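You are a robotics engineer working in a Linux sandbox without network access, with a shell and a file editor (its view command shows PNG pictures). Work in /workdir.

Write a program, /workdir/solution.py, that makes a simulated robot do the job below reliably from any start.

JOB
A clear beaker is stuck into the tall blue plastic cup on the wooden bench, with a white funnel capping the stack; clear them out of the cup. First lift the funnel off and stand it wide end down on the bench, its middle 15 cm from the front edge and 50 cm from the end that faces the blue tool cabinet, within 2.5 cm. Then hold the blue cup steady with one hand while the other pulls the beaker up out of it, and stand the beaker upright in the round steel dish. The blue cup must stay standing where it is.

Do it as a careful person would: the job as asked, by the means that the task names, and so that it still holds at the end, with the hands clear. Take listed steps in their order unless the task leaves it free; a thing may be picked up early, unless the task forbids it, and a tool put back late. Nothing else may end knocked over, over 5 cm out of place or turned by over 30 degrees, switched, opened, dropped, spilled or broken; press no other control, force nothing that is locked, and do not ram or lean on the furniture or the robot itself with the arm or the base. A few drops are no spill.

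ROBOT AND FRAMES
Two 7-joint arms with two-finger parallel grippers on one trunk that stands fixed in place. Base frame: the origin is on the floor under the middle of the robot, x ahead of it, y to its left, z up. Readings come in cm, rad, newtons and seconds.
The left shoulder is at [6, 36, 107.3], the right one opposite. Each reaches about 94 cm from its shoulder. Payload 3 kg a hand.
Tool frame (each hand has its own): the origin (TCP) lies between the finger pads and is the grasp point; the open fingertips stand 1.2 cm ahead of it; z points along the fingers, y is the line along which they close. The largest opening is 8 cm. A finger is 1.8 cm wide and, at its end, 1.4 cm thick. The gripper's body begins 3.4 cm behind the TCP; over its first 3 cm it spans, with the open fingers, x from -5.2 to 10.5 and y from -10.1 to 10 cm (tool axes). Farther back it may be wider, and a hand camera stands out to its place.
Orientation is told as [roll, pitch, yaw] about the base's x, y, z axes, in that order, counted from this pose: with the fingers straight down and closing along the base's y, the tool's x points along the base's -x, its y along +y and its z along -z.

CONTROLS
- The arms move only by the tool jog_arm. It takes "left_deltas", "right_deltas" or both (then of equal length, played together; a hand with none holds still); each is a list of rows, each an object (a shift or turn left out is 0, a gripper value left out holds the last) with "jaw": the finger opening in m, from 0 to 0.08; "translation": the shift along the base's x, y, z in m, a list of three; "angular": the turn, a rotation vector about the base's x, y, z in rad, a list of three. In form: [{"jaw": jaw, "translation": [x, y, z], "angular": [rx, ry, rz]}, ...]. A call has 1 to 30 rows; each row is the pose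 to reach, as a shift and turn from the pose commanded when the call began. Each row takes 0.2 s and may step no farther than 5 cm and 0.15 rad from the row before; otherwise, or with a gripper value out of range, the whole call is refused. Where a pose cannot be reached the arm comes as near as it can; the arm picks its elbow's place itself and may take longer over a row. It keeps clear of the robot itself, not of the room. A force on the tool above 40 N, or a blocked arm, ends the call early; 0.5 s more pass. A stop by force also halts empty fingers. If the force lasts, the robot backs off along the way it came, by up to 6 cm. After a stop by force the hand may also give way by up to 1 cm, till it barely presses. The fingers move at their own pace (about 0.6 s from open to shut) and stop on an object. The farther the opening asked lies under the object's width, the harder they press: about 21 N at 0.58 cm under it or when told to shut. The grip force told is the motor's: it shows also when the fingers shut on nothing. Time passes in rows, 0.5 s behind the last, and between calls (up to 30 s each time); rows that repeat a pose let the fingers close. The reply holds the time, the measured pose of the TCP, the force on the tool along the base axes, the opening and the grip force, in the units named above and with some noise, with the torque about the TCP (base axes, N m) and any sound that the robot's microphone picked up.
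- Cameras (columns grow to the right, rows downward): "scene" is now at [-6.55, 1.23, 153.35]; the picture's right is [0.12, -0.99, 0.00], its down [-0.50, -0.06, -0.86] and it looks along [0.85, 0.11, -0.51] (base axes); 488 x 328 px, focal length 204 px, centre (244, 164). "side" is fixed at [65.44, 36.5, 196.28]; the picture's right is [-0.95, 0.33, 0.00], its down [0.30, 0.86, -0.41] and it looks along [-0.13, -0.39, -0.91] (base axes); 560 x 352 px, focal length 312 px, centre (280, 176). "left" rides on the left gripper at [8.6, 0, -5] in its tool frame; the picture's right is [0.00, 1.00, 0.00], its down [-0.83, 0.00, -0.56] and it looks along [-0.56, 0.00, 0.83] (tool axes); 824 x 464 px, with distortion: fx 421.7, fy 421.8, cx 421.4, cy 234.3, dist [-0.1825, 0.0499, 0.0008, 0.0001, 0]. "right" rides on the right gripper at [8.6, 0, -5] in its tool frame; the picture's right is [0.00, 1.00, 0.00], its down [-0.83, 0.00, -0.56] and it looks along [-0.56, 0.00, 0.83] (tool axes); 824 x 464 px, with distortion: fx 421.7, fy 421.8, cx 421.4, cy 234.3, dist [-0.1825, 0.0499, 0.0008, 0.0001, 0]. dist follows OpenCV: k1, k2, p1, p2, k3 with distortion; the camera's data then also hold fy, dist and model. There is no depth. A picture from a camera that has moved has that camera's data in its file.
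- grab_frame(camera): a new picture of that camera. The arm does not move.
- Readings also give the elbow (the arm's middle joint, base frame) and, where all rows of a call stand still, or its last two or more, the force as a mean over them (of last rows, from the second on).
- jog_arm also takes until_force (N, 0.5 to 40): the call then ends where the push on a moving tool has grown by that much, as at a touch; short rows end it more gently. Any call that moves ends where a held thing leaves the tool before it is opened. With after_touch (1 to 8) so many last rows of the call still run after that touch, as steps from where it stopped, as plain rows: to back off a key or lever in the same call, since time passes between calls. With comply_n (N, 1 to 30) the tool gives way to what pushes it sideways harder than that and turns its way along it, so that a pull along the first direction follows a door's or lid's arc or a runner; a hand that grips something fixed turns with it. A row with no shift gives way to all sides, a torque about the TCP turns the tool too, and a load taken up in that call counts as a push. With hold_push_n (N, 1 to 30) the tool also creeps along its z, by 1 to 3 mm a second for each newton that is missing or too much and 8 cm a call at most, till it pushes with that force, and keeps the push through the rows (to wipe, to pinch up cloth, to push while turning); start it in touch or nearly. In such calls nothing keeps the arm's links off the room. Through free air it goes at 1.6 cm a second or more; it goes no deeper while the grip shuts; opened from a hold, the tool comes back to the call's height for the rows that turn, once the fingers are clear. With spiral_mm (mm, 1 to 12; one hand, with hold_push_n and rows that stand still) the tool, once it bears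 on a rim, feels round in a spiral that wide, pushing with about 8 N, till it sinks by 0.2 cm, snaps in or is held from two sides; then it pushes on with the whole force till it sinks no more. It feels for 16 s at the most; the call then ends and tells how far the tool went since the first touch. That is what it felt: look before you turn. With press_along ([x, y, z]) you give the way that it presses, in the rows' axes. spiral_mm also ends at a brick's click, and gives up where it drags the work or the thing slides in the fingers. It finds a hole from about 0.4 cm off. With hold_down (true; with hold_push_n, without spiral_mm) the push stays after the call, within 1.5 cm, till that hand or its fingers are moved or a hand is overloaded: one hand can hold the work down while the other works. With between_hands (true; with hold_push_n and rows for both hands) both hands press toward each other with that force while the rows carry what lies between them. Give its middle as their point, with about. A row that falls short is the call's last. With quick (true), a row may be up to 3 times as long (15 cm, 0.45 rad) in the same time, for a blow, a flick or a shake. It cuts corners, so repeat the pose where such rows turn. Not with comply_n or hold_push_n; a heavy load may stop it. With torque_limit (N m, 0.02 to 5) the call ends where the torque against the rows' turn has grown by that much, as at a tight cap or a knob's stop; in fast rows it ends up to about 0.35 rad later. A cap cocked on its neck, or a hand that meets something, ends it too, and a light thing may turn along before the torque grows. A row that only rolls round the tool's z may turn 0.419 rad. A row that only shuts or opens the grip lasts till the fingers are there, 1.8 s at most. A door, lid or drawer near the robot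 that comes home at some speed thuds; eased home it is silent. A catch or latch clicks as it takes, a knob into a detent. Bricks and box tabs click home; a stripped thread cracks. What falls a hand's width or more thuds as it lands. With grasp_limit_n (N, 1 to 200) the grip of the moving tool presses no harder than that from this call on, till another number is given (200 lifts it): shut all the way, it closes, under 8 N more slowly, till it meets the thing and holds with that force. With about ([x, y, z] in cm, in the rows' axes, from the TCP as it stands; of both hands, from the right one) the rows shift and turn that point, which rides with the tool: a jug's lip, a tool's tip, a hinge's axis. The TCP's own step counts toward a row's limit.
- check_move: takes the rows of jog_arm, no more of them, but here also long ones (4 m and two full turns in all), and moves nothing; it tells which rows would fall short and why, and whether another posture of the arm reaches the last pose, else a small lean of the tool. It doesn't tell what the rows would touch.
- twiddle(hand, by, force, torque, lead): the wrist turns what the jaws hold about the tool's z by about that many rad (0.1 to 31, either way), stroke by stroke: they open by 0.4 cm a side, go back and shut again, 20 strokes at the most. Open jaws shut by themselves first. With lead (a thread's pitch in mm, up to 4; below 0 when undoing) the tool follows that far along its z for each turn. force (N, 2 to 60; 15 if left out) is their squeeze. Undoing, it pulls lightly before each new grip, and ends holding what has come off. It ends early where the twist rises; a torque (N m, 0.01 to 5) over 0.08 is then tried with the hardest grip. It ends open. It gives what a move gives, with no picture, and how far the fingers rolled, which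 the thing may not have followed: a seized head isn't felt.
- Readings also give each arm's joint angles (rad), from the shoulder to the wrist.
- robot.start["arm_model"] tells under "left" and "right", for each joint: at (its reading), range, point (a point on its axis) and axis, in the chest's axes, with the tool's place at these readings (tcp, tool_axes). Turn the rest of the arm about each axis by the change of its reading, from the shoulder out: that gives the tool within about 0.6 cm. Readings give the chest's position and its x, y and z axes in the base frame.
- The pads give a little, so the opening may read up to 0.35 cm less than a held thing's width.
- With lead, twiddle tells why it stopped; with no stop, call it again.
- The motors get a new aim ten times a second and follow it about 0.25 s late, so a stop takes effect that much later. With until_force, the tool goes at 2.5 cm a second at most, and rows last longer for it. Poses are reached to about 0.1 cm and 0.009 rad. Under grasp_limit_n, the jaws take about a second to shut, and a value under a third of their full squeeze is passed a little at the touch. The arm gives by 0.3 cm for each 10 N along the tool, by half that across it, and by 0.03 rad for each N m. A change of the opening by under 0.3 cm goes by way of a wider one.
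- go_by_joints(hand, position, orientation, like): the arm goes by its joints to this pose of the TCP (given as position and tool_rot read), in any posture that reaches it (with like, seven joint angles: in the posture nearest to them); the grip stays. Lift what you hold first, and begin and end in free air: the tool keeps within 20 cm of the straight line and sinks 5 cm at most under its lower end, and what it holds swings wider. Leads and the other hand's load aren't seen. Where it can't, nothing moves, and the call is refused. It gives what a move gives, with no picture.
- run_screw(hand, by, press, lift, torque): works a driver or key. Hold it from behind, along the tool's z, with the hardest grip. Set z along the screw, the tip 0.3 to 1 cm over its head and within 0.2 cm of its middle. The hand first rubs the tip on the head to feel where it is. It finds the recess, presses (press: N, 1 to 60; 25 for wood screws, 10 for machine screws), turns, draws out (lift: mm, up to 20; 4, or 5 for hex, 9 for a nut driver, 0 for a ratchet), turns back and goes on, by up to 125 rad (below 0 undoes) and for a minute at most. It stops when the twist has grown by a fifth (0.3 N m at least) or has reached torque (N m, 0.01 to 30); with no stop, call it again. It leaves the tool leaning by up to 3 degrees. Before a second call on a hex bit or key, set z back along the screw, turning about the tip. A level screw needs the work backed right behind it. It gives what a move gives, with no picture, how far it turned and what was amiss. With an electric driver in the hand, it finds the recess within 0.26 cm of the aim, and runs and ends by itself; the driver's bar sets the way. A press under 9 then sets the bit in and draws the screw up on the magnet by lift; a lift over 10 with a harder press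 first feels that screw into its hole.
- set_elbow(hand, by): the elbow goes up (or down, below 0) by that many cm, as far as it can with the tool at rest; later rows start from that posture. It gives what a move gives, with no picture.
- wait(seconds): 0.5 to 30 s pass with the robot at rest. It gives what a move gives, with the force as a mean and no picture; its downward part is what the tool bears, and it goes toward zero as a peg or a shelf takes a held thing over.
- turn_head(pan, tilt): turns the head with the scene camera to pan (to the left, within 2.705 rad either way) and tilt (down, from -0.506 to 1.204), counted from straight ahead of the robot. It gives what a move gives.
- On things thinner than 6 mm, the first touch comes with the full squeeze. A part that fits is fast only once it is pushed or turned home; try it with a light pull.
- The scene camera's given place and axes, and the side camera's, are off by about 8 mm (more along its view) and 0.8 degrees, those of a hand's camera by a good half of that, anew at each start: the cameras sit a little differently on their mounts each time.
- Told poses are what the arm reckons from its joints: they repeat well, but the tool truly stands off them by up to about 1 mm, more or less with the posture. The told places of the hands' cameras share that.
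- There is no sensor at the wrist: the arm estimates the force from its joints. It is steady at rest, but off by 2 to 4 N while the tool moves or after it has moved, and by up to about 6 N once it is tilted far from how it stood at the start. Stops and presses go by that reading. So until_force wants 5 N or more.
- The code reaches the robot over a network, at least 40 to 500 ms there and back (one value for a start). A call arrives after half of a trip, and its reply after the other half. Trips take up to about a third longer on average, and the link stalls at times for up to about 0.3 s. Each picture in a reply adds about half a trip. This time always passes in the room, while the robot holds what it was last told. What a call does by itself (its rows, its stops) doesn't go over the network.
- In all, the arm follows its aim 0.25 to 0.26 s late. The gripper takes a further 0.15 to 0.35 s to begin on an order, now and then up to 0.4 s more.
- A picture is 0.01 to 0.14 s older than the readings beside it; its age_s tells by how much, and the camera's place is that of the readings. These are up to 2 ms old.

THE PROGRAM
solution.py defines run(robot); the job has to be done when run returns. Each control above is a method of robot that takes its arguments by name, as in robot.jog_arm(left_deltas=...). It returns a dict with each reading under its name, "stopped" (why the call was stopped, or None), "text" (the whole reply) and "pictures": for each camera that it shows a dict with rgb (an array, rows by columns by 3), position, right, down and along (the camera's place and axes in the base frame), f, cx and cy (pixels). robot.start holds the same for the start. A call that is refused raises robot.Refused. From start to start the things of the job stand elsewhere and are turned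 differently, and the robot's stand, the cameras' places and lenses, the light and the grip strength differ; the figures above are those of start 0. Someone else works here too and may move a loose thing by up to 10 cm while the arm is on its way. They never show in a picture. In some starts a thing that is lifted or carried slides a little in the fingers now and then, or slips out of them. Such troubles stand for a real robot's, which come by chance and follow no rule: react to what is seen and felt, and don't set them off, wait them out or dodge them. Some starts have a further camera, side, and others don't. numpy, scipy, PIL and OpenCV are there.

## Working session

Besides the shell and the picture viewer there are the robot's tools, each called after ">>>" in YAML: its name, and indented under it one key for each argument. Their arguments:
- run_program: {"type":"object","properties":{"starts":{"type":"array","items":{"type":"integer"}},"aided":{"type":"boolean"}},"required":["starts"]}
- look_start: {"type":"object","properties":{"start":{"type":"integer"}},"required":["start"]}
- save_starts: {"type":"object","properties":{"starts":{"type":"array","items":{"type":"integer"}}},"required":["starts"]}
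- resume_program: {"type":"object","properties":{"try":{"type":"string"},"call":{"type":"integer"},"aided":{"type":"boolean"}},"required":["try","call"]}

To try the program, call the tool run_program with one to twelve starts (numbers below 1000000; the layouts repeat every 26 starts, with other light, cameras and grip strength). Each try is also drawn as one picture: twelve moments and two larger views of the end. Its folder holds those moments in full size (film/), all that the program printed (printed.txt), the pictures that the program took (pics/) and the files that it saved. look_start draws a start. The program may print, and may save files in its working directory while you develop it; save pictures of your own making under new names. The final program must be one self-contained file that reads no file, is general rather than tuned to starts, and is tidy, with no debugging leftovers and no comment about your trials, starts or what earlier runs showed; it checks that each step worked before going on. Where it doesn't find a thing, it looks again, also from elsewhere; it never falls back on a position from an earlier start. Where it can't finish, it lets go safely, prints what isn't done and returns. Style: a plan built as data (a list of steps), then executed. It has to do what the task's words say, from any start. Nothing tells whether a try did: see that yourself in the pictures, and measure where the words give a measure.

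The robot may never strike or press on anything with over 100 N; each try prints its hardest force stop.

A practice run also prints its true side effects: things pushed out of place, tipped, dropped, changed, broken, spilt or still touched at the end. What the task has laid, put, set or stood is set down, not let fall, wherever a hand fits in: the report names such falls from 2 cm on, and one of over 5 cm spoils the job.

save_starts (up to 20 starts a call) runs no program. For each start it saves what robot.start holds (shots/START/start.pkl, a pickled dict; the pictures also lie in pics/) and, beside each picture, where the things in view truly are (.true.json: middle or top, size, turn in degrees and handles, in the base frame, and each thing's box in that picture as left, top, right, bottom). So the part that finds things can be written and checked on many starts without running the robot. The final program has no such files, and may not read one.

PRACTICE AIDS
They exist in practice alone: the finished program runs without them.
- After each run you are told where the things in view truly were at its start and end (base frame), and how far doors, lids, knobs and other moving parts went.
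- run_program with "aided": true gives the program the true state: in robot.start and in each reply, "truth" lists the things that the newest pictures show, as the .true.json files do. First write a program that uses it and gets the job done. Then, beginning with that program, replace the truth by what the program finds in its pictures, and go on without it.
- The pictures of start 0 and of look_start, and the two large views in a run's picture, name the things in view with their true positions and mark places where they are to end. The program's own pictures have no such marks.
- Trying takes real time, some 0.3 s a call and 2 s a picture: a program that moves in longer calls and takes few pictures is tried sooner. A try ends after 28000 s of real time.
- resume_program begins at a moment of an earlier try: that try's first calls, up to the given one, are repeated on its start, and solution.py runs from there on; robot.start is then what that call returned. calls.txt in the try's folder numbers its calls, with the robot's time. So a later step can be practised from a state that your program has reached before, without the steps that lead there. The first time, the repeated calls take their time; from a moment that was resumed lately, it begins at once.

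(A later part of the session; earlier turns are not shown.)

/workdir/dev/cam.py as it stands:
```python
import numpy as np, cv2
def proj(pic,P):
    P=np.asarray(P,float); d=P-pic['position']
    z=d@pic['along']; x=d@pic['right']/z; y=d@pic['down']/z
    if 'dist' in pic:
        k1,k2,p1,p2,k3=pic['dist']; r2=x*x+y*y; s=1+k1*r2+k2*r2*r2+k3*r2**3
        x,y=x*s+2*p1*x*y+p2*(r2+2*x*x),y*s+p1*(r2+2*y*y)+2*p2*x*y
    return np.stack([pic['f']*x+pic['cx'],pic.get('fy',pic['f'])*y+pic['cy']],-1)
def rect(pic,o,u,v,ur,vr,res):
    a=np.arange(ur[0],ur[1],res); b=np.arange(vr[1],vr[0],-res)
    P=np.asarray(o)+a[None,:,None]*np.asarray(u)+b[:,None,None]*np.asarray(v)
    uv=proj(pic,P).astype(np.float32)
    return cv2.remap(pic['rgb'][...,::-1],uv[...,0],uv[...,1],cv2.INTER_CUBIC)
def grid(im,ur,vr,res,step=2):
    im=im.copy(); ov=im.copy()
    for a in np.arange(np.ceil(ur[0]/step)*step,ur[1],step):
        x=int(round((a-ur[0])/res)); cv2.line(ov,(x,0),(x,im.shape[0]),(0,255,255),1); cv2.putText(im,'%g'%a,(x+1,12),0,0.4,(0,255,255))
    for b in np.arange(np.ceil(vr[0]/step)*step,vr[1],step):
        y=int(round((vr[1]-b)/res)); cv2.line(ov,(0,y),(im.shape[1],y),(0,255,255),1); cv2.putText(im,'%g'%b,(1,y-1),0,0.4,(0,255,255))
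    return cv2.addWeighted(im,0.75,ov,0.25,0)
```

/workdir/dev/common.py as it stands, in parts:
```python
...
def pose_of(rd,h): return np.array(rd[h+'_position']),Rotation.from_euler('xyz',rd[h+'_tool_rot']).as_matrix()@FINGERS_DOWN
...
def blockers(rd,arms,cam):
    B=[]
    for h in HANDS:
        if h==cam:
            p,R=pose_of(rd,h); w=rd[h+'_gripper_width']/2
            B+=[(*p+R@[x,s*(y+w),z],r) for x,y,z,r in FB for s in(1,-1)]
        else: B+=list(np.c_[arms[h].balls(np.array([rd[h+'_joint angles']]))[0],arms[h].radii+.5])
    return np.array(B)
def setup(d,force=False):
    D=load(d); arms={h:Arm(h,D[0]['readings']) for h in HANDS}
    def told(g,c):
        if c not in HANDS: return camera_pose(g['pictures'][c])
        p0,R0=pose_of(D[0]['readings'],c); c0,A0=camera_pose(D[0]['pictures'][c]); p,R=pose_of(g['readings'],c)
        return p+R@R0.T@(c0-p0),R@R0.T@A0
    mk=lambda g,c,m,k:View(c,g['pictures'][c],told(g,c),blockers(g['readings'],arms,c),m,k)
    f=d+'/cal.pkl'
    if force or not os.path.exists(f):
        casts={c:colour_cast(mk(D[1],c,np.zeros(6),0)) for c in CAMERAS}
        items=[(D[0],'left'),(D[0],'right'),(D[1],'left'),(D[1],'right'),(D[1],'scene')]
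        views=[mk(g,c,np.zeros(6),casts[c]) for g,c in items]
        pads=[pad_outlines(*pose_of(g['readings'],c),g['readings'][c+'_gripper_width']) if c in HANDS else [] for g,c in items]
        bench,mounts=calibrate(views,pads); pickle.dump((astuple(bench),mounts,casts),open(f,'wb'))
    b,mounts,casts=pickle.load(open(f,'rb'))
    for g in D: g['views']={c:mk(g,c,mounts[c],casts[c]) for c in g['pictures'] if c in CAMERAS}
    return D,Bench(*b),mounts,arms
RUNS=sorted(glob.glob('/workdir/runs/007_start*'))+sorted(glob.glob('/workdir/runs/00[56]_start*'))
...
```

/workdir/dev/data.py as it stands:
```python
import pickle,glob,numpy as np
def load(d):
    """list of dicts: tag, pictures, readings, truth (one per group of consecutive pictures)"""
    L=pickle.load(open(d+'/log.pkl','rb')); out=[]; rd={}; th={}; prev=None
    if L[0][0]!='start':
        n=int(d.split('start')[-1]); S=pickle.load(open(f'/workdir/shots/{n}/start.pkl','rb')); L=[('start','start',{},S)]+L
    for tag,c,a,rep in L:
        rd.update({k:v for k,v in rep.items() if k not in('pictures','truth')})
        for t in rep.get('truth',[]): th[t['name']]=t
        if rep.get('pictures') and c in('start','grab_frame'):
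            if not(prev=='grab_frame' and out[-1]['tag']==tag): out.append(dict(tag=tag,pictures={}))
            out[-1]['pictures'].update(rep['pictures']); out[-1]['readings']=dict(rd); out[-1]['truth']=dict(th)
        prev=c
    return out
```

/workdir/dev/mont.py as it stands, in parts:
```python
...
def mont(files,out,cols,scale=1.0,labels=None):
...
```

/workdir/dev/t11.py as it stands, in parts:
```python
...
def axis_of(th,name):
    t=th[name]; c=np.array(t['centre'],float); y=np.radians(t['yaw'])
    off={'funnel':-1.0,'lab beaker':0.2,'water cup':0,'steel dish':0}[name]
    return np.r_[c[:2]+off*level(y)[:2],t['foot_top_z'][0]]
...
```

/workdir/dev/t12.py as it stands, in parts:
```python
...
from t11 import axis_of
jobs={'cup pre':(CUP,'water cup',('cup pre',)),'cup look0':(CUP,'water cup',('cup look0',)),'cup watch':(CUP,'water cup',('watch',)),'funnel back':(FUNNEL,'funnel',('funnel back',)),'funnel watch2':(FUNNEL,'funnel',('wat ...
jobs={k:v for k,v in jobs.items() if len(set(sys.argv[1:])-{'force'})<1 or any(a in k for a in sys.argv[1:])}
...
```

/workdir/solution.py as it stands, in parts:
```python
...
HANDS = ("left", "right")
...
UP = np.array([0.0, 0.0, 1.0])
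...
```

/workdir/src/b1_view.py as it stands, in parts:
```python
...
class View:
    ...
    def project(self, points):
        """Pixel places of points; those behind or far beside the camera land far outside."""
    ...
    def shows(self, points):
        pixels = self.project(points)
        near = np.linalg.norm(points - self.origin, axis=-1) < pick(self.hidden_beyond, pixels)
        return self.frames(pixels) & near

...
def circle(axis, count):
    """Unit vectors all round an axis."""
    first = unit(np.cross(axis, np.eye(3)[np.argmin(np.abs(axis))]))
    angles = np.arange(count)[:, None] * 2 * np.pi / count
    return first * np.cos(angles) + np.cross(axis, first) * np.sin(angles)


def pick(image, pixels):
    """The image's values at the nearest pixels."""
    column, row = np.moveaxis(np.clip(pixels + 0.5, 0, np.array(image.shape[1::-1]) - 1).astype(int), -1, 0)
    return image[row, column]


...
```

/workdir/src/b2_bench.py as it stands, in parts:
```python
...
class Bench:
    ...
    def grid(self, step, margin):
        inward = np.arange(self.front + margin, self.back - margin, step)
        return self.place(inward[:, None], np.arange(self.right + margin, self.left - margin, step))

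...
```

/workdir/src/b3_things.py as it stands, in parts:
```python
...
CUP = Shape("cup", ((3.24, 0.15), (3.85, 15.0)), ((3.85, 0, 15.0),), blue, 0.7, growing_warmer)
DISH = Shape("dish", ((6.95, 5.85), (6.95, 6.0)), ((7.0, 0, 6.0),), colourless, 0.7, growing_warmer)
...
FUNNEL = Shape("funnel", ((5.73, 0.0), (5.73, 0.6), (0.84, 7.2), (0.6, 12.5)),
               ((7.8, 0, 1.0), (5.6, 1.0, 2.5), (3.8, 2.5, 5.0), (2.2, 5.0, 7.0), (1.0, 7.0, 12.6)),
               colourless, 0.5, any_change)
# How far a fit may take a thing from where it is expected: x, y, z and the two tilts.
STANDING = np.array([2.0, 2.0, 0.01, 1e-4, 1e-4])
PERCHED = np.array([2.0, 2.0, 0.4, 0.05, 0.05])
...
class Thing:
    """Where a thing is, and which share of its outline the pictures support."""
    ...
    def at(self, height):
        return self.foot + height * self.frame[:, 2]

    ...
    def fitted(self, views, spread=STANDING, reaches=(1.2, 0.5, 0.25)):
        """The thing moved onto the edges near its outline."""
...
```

View /workdir/dev/m1.png

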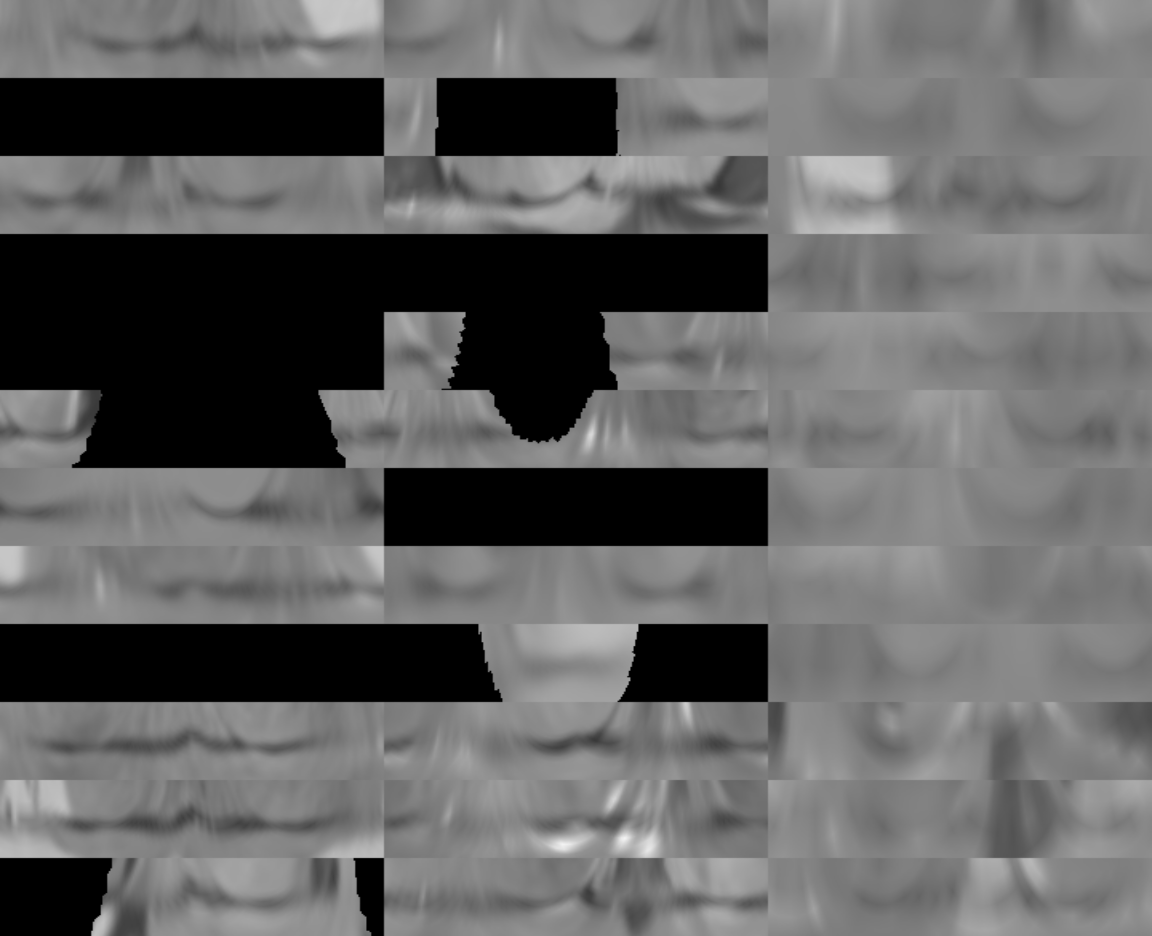

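```bash
cd /workdir && cat > dev/t19.py <<'E'
exec(open('/workdir/dev/common.py').read())
from t11 import axis_of
for d in RUNS:
    D,b,m,arms=setup(d); G={g['tag']:g for g in D}; true=axis_of(G['watch']['truth'],'steel dish'); row=[]
    V=lambda t:list(G[t]['views'].values())
    for views in (V('watch'),V('watch')+[G['start']['views'][h] for h in HANDS],V('watch')[:2],V('watch')[:1],V('watch')[2:],[G['start']['views']['left']]):
        for sp in (STANDING,):
            f=Thing(DISH,true+[.3,.3,0]).fitted(views,sp); row.append('%5.2f %5.2f (%.2f)'%(*(f.foot-true)[:2],f.support))
    f=Thing(DISH,true+[.3,.3,0]).fitted(V('watch')+[G['start']['views'][h] for h in HANDS],PERCHED)
    print(d[-11:],true[:2],' | '.join(row),f.foot-true)
E
time python dev/t19.py
```

```text
007_start11 [77.  49.5]  0.06  0.01 (0.94) |  0.12  0.06 (0.96) |  0.06 -0.01 (0.91) |  0.05 -0.01 (1.00) |  0.28  0.38 (1.00) |  0.13  0.08 (1.00) [0.08 0.   0.05]
007_start12 [80.8 43.1]  0.39  0.02 (1.00) |  0.32 -0.00 (1.00) |  0.38  0.01 (1.00) |  0.40 -0.01 (1.00) |  0.72  0.20 (1.00) |  0.29 -0.05 (1.00) [ 0.24 -0.06  0.07]
007_start13 [62.3 21.1]  0.02  0.08 (0.98) |  0.06  0.09 (0.98) |  0.03  0.07 (0.97) |  0.01  0.05 (1.00) |  0.03  0.16 (1.00) |  0.08  0.08 (1.00) [0.08 0.06 0.06]
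007_start14 [61.5 15.6]  0.02 -0.04 (1.00) |  0.02 -0.02 (1.00) |  0.03 -0.05 (1.00) |  0.02 -0.08 (1.00) | -0.04  0.14 (1.00) | -0.03  0.00 (1.00) [ 0.04 -0.05  0.03]
007_start15 [64.6 41.9]  0.04  0.04 (0.88) |  0.05  0.04 (0.92) |  0.04  0.02 (0.82) |  0.06 -0.02 (0.92) |  0.12  0.27 (1.00) |  0.08  0.05 (0.95) [-0.11 -0.07  0.13]
007_start16 [55.1 33.6]  0.05  0.00 (0.88) |  0.01 -0.03 (0.90) |  0.04  0.01 (0.88) |  0.05  0.04 (0.91) |  0.04 -0.12 (0.89) | -0.03 -0.08 (0.98) [ 0.09 -0.07 -0.04]
007_start17 [63.3 44.1] -0.02 -0.04 (0.94) | -0.04 -0.05 (0.94) | -0.02 -0.05 (0.89) | -0.01 -0.05 (0.87) | -0.02  0.21 (1.00) | -0.05 -0.05 (0.94) [-0.07 -0.07 -0.02]
007_start18 [56.3 34.3]  0.03 -0.06 (0.90) |  0.04 -0.08 (0.92) |  0.03 -0.06 (0.93) |  0.07 -0.07 (0.94) |  0.08 -0.16 (0.87) | -0.01 -0.08 (0.99) [ 0.15 -0.1  -0.  ]
007_start19 [72.4 33.7]  0.30 -0.09 (1.00) |  0.26 -0.11 (1.00) |  0.30 -0.10 (1.00) |  0.30 -0.12 (1.00) |  0.45  0.13 (1.00) |  0.22 -0.14 (1.00) [ 0.22 -0.17  0.06]
007_start20 [71.4 39.6]  0.09  0.04 (0.74) |  0.03 -0.01 (0.77) |  0.08  0.03 (0.62) |  0.08  0.03 (0.99) |  0.29  0.20 (1.00) |  0.00 -0.04 (0.98) [-0.04 -0.03  0.03]
007_start22 [82.3 39.9]  0.12 -0.01 (0.81) |  0.09 -0.00 (0.88) |  0.13 -0.02 (0.71) |  0.15 -0.04 (1.00) |  0.15  0.14 (1.00) |  0.06 -0.02 (0.99) [-0.07 -0.07  0.09]
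007_start24 [66.6 31. ] -0.01  0.02 (1.00) | -0.02  0.03 (1.00) | -0.02  0.01 (1.00) | -0.01 -0.00 (1.00) |  0.06  0.08 (1.00) | -0.03  0.02 (1.00) [-0.06 -0.02  0.05]
005_start21 [71.3 32.4]  0.01  0.04 (1.00) |  0.02 -0.05 (1.00) |  0.02  0.03 (1.00) | -0.02  0.05 (1.00) | -0.33  0.22 (1.00) |  0.08 -0.12 (1.00) [ 0.07 -0.04 -0.07]
005_start23 [60.1 17. ]  0.01 -0.00 (1.00) |  0.02 -0.00 (1.00) |  0.01 -0.02 (1.00) |  0.01 -0.03 (1.00) |  0.01  0.16 (1.00) |  0.03 -0.01 (1.00) [ 0.06 -0.03  0.03]
/005_start6 [75.5  3.5]  0.13  0.05 (0.93) |  0.16  0.00 (0.95) |  0.13  0.03 (1.00) |  0.15 -0.03 (1.00) |  0.21  0.22 (0.80) |  0.20 -0.04 (1.00) [ 0.08 -0.03  0.06]
/005_start7 [58.8 55.8]  0.02  0.02 (1.00) |  0.02 -0.01 (1.00) |  0.03  0.01 (1.00) |  0.03  0.01 (1.00) | -0.03  0.22 (1.00) |  0.03 -0.05 (1.00) [ 0.06 -0.04  0.03]
/006_start1 [66.1 26.3]  0.02 -0.01 (0.77) |  0.01 -0.00 (0.77) |  0.03 -0.03 (0.68) |  0.03 -0.03 (1.00) | -0.07  0.30 (1.00) | -0.00 -0.00 (1.00) [ 0.02 -0.    0.04]
006_start10 [79.6 57.8]  0.28 -0.08 (0.94) |  0.24 -0.03 (0.96) |  0.29 -0.09 (0.91) |  0.31 -0.11 (1.00) |  0.10  0.10 (1.00) |  0.25 -0.02 (1.00) [ 0.04 -0.17  0.19]
/006_start2 [73.8 38.9]  0.06 -0.02 (1.00) |  0.07 -0.02 (1.00) |  0.06 -0.04 (1.00) |  0.08 -0.07 (1.00) |  0.13  0.23 (1.00) |  0.04 -0.04 (0.99) [-0.   -0.1   0.11]
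/006_start3 [59.7 24.2]  0.10 -0.04 (0.89) |  0.11 -0.03 (0.89) |  0.11 -0.03 (0.89) |  0.09 -0.06 (0.93) |  0.02 -0.18 (0.90) |  0.12 -0.05 (0.86) [ 0.14 -0.05  0.07]
/006_start4 [73.9 39. ]  0.12 -0.01 (0.99) |  0.11 -0.01 (0.99) |  0.10 -0.03 (0.99) |  0.08 -0.07 (1.00) |  0.31  0.13 (1.00) |  0.10 -0.00 (1.00) [ 0.   -0.09  0.15]
/006_start5 [63.5  0.1]  0.15  0.04 (0.95) |  0.11 -0.04 (0.94) |  0.16  0.05 (0.98) |  0.17  0.15 (0.99) | -0.03  0.03 (0.89) |  0.08 -0.07 (0.98) [ 0.21 -0.04 -0.06]
/006_start8 [69.7 28. ]  0.05  0.08 (1.00) |  0.02  0.04 (1.00) |  0.04  0.08 (1.00) |  0.01  0.10 (1.00) |  0.13  0.19 (1.00) |  0.02  0.00 (1.00) [ 0.04  0.01 -0.02]
/006_start9 [84.4 50.8]  0.05 -0.02 (0.93) |  0.07 -0.02 (0.95) |  0.04 -0.04 (0.87) |  0.04 -0.09 (1.00) |  0.19  0.23 (1.00) |  0.11 -0.01 (1.00) [-0.09 -0.12  0.16]
real	0m9.378s
user	0m9.274s
sys	0m0.227s
```

```bash
cd /workdir && python - <<'E'
s=open('/workdir/src/b3_things.py').read()
s=s.replace("STANDING = np.array([2.0, 2.0, 0.01, 1e-4, 1e-4])","STANDING = np.array([2.0, 2.0, 0.1, 1e-4, 1e-4])")
s+='''

def clutter(views, bench, known):
    """Posts that cover whatever else stands on the bench: space that no picture sees wood through."""
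    floor = bench.grid(1.0, 1.5)
    standing = np.ones(floor.shape[:2], bool)
    for post in known:
        standing &= np.hypot(*np.moveaxis(floor[..., :2] - post[:2], -1, 0)) > post[2] + 1.5
    layers = []
    for height in np.arange(1.0, 34.0, 2.0):
        points = floor + height * UP
        for view in views:
            standing &= ~view.shows(points) | (np.abs(pick(view.warmth, view.project(points)) - 1.05) > 0.5)
        layers.append(standing.copy())
        standing = ndimage.binary_dilation(standing) if height > 2 else ndimage.binary_opening(standing)
    heights = 2.0 * np.sum(layers, 0)
    groups, count = ndimage.label(ndimage.binary_dilation(heights > 0))
    posts = []
    for group in range(1, count + 1):
        inside = groups == group
        (x, y), radius = cv2.minEnclosingCircle(floor[inside, :2].astype(np.float32))
        posts.append((x, y, radius, bench.top, bench.top + heights[inside].max() + 1))
    return posts
'''
open('/workdir/src/b3_things.py','w').write(s)
E
cat > dev/t20.py <<'E'
exec(open('/workdir/dev/common.py').read())
from t11 import axis_of
ims=[]
for d in RUNS[::2]:
    D,b,m,arms=setup(d); G={g['tag']:g for g in D}; th=G['watch']['truth']
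    V=lambda t:list(G[t]['views'].values())
    views=V('watch')+([G['start']['views'][h] for h in HANDS] if len(sys.argv)>1 else [])
    cup=Thing(CUP,axis_of(th,'water cup')); known=cup.posts()+Thing(FUNNEL,cup.at(19)).posts()+Thing(DISH,axis_of(th,'steel dish')).posts()
    t0=time.time(); P=clutter(views,b,known); 
    v=G['watch']['views']['scene']; fl=b.grid(.3,0)[::-1,::-1]; uv=v.project(fl).astype(np.float32)
    im=cv2.remap(v.picture['rgb'][...,::-1],uv[...,0],uv[...,1],cv2.INTER_LINEAR).copy()
    for x,y,r,f,t in P:
        i,j=np.unravel_index(np.argmin(np.hypot(fl[...,0]-x,fl[...,1]-y)),fl.shape[:2]); cv2.circle(im,(int(j),int(i)),int(r/.3),(0,0,255),1); cv2.putText(im,'%.0f'%(t-f),(int(j)-8,int(i)+5),0,.5,(0,255,255),1)
    ims.append(im)
print(time.time()-t0)
mont(ims,'/workdir/dev/m1.png',3,1,[d[-8:] for d in RUNS[::2]])
E
time python dev/t20.py
```

```text
0.21042466163635254
real	0m3.214s
user	0m3.227s
sys	0m0.165s
```

View /workdir/dev/m1.png

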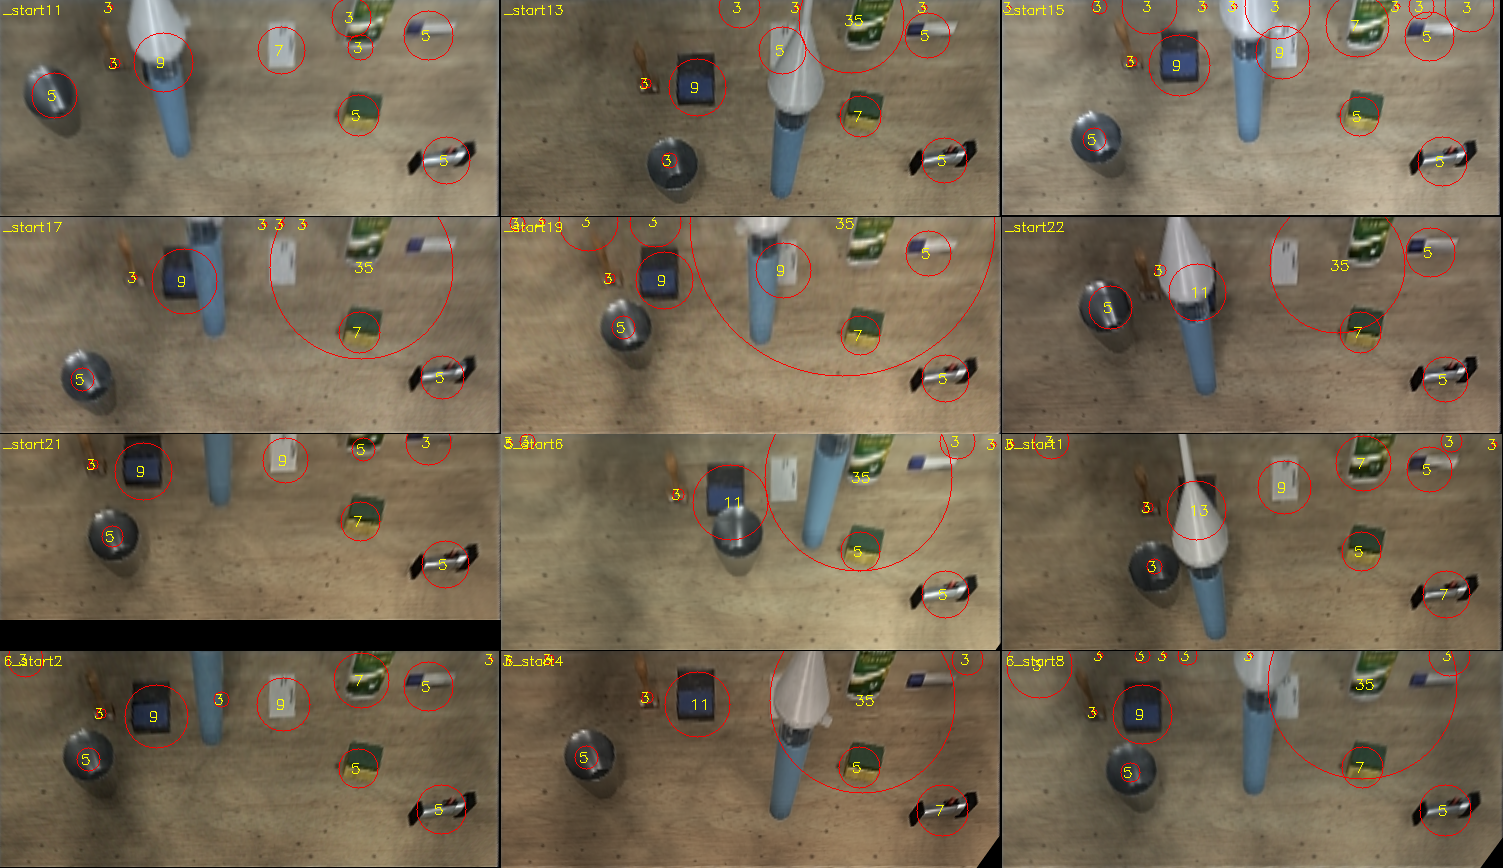

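```bash
cd /workdir && python - <<'E'
s=open('/workdir/src/b3_things.py').read()
s=s[:s.index('def clutter(')]
s+='''class Clutter:
    """Whatever else stands on the bench: the space over it through which no picture shows wood."""

    def __init__(self, views, bench, known):
        floor = bench.grid(1.0, 1.5)
        space = floor[:, :, None] + np.arange(1.0, 36.0)[:, None] * UP
        solid = np.ones(space.shape[:3], bool)
        for x, y, radius, _, _ in known:
            solid[np.hypot(floor[..., 0] - x, floor[..., 1] - y) < radius + 1.5] = False
        for view in views:
            hues = np.diff(np.log(cv2.GaussianBlur(view.colours, (0, 0), 0.7)))
            usual = np.median(pick(hues, view.project(floor[view.shows(floor)])), 0)
            wood = ndimage.binary_opening(np.linalg.norm(hues - usual, axis=-1) < 0.12, np.ones((3, 3)))
            solid[solid] = ~(view.shows(space[solid]) & pick(wood, view.project(space[solid])))
        solid[..., 0] = ndimage.binary_opening(solid[..., 0], np.ones((2, 2)))
        self.solid = np.logical_and.accumulate(solid, axis=2)
        self.corner, self.axes = space[0, 0, 0], bench.axes
        self.distances = ndimage.distance_transform_edt(~self.solid) - 1.0

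    def distance(self, points):
        places = (points - self.corner) @ self.axes
        cells = np.clip(np.rint(places), 0, np.array(self.distances.shape) - 1)
        return np.hypot(self.distances[tuple(np.moveaxis(cells, -1, 0).astype(int))],
                        np.linalg.norm(places - cells, axis=-1))
'''
open('/workdir/src/b3_things.py','w').write(s)
E
cat > dev/t20.py <<'E'
exec(open('/workdir/dev/common.py').read())
from t11 import axis_of
ims=[]
for d in RUNS[::2]:
    D,b,m,arms=setup(d); G={g['tag']:g for g in D}; th=G['watch']['truth']
    V=lambda t:list(G[t]['views'].values())
    views=V('watch')+([G['start']['views'][h] for h in HANDS] if len(sys.argv)>1 else [])
    cup=Thing(CUP,axis_of(th,'water cup')); known=cup.posts()+Thing(FUNNEL,cup.at(19)).posts()+Thing(DISH,axis_of(th,'steel dish')).posts()
    t0=time.time(); P=Clutter(views,b,known); dt=time.time()-t0
    H=P.solid.sum(2)[::-1,::-1]; im=cv2.applyColorMap(np.clip(H*12,0,255).astype('uint8'),cv2.COLORMAP_JET); im[H==0]=40
    im=cv2.resize(im,None,fx=3.4,fy=3.4,interpolation=cv2.INTER_NEAREST)
    lab,n=ndimage.label(H>0)
    for k in range(1,n+1):
        if (lab==k).sum()>5: i,j=ndimage.center_of_mass(lab==k); cv2.putText(im,str(H[lab==k].max()),(int(j*3.4)+12,int(i*3.4)+18),0,.45,(255,255,255),1)
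    for x,y,r,_,_ in known[:2]+known[-1:]:
        i,j,_=(np.array([x,y,90])-P.corner)@P.axes; cv2.circle(im,(int((H.shape[1]-j)*3.4),int((H.shape[0]-i)*3.4)),int(r*3.4),(255,255,255),1)
    ims.append(im)
print(dt)
mont(ims,'/workdir/dev/m1.png',3,1,[d[-8:] for d in RUNS[::2]])
E
time python dev/t20.py 1
```

```text
0.40575671195983887
real	0m5.620s
user	0m10.704s
sys	0m0.234s
```

View /workdir/dev/m1.png

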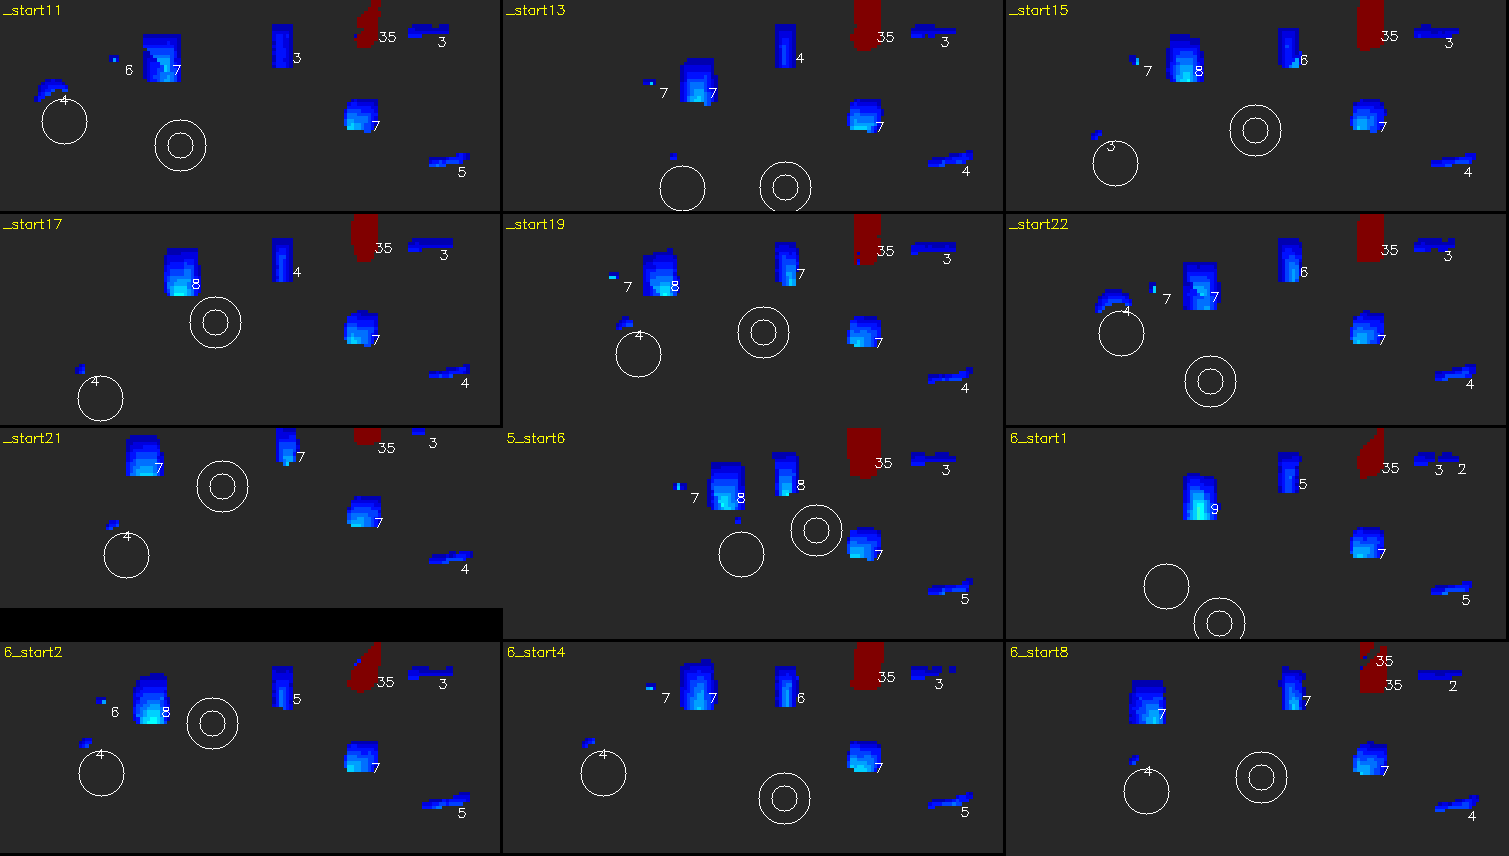

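```bash
cd /workdir && cat > dev/t21.py <<'E'
exec(open('/workdir/dev/common.py').read())
from t11 import axis_of
SP=np.array([2,2,.25,1e-4,1e-4])
for d in RUNS:
    D,b,m,arms=setup(d); G={g['tag']:g for g in D}; row=[]
    for tag in('dish first','dish look'):
        if tag not in G: continue
        g=G[tag]; true=axis_of(g['truth'],'steel dish'); h=min(HANDS,key=lambda h:g['readings'][h+'_gripper_width']); p,R=pose_of(g['readings'],h)
        bk=axis_of(g['truth'],'lab beaker'); B=np.array([[*bk+UP*z,4.3] for z in(1,4.5,8)])
        V={c:replace(v,blockers=np.vstack([v.blockers,B])) for c,v in g['views'].items()}
        for views in ([v for c,v in V.items() if c!=h],list(V.values()),[V[h]]):
            f=Thing(DISH,true+[.3,.3,0]).fitted(views,SP); row.append('%5.2f %5.2f (%.2f)'%(*(f.foot-true)[:2],f.support))
    if row: print(d[-11:],h[0],' | '.join(row))
E
time python dev/t21.py
```

```text
007_start11 l  0.29  0.46 (0.90) |  0.29  0.46 (0.90) |  0.30  0.30 (0.00) |  0.26  0.53 (0.96) |  0.05  0.23 (0.92) |  0.10 -0.04 (0.35)
007_start13 l  0.32  0.25 (0.95) |  0.32  0.25 (0.95) |  0.30  0.30 (0.00) |  0.12  0.20 (0.94) |  0.09  0.29 (0.87) | -0.19  0.18 (0.20)
007_start14 l  0.07  0.19 (1.00) |  0.07  0.19 (1.00) |  0.30  0.30 (0.00) | -0.00  0.13 (1.00) |  0.01  0.08 (0.95) |  0.06 -0.10 (0.17)
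007_start15 l  0.16  0.31 (0.94) |  0.16  0.31 (0.94) |  0.30  0.30 (0.00) | -0.04  0.24 (0.98) | -0.01  0.36 (0.94) | -0.00  0.00 (0.35)
007_start16 r  0.05 -0.03 (0.90) | -0.07  0.01 (0.79) | -0.10  0.30 (0.53) |  0.08 -0.03 (0.89) |  0.09 -0.03 (0.84) |  0.24  0.45 (0.20)
007_start17 l  0.04  0.26 (0.91) |  0.04  0.26 (0.91) |  0.30  0.30 (0.00) |  0.09  0.30 (0.92) |  0.03  0.19 (0.85) | -0.40  0.29 (0.20)
007_start18 l -0.17 -0.19 (0.90) | -0.17 -0.19 (0.90) |  0.30  0.30 (0.00) | -0.19 -0.17 (0.87) | -0.21 -0.12 (0.81) |  0.06 -0.12 (0.15)
007_start19 l  0.43  0.27 (1.00) |  0.43  0.27 (1.00) |  0.30  0.30 (0.00) |  0.49  0.20 (1.00) |  0.29 -0.03 (0.93) |  0.03 -0.34 (0.30)
007_start20 l  0.12  0.15 (0.98) |  0.12  0.15 (0.98) |  0.30  0.30 (0.00) |  0.11  0.23 (0.85) |  0.11  0.23 (0.85) |  0.30  0.30 (0.00)
007_start22 l  0.06  0.13 (1.00) |  0.06  0.13 (1.00) |  0.30  0.30 (0.00) |  0.08  0.19 (0.90) | -0.04  0.04 (0.91) |  0.06 -0.15 (0.38)
007_start24 r  0.11 -0.05 (1.00) |  0.12 -0.07 (0.98) | -0.03  0.47 (1.00) |  0.04  0.02 (1.00) |  0.09  0.03 (0.99) |  0.05  0.01 (0.60)
005_start21 l  0.18  0.08 (1.00) |  0.18  0.08 (1.00) |  0.30  0.30 (0.00)
005_start23 r -0.00 -0.01 (1.00) | -0.00 -0.01 (1.00) |  0.34  0.12 (0.03)
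/005_start6 r  0.14 -0.07 (1.00) |  0.14 -0.07 (1.00) |  0.30  0.30 (0.00)
/005_start7 l  0.30  0.30 (0.00) |  0.06 -0.07 (0.60) |  0.06 -0.07 (0.60)
/006_start1 l  0.08  0.24 (0.73) |  0.08  0.24 (0.73) |  0.30  0.30 (0.00)
006_start10 l  0.47  0.41 (1.00) |  0.21  0.00 (0.86) |  0.19 -0.32 (0.42)
/006_start2 l  0.18  0.25 (1.00) |  0.03 -0.06 (1.00) |  0.07 -0.10 (0.50)
/006_start3 r -0.08 -0.01 (0.88) | -0.06 -0.03 (0.79) | -0.18 -0.02 (0.20)
/006_start5 r  0.05  0.11 (0.99) |  0.04  0.08 (0.98) |  0.02 -0.04 (0.55)
/006_start8 l  0.12  0.38 (1.00) |  0.01  0.09 (1.00) |  0.05 -0.06 (0.42)
real	0m5.363s
user	0m5.084s
sys	0m0.278s
```

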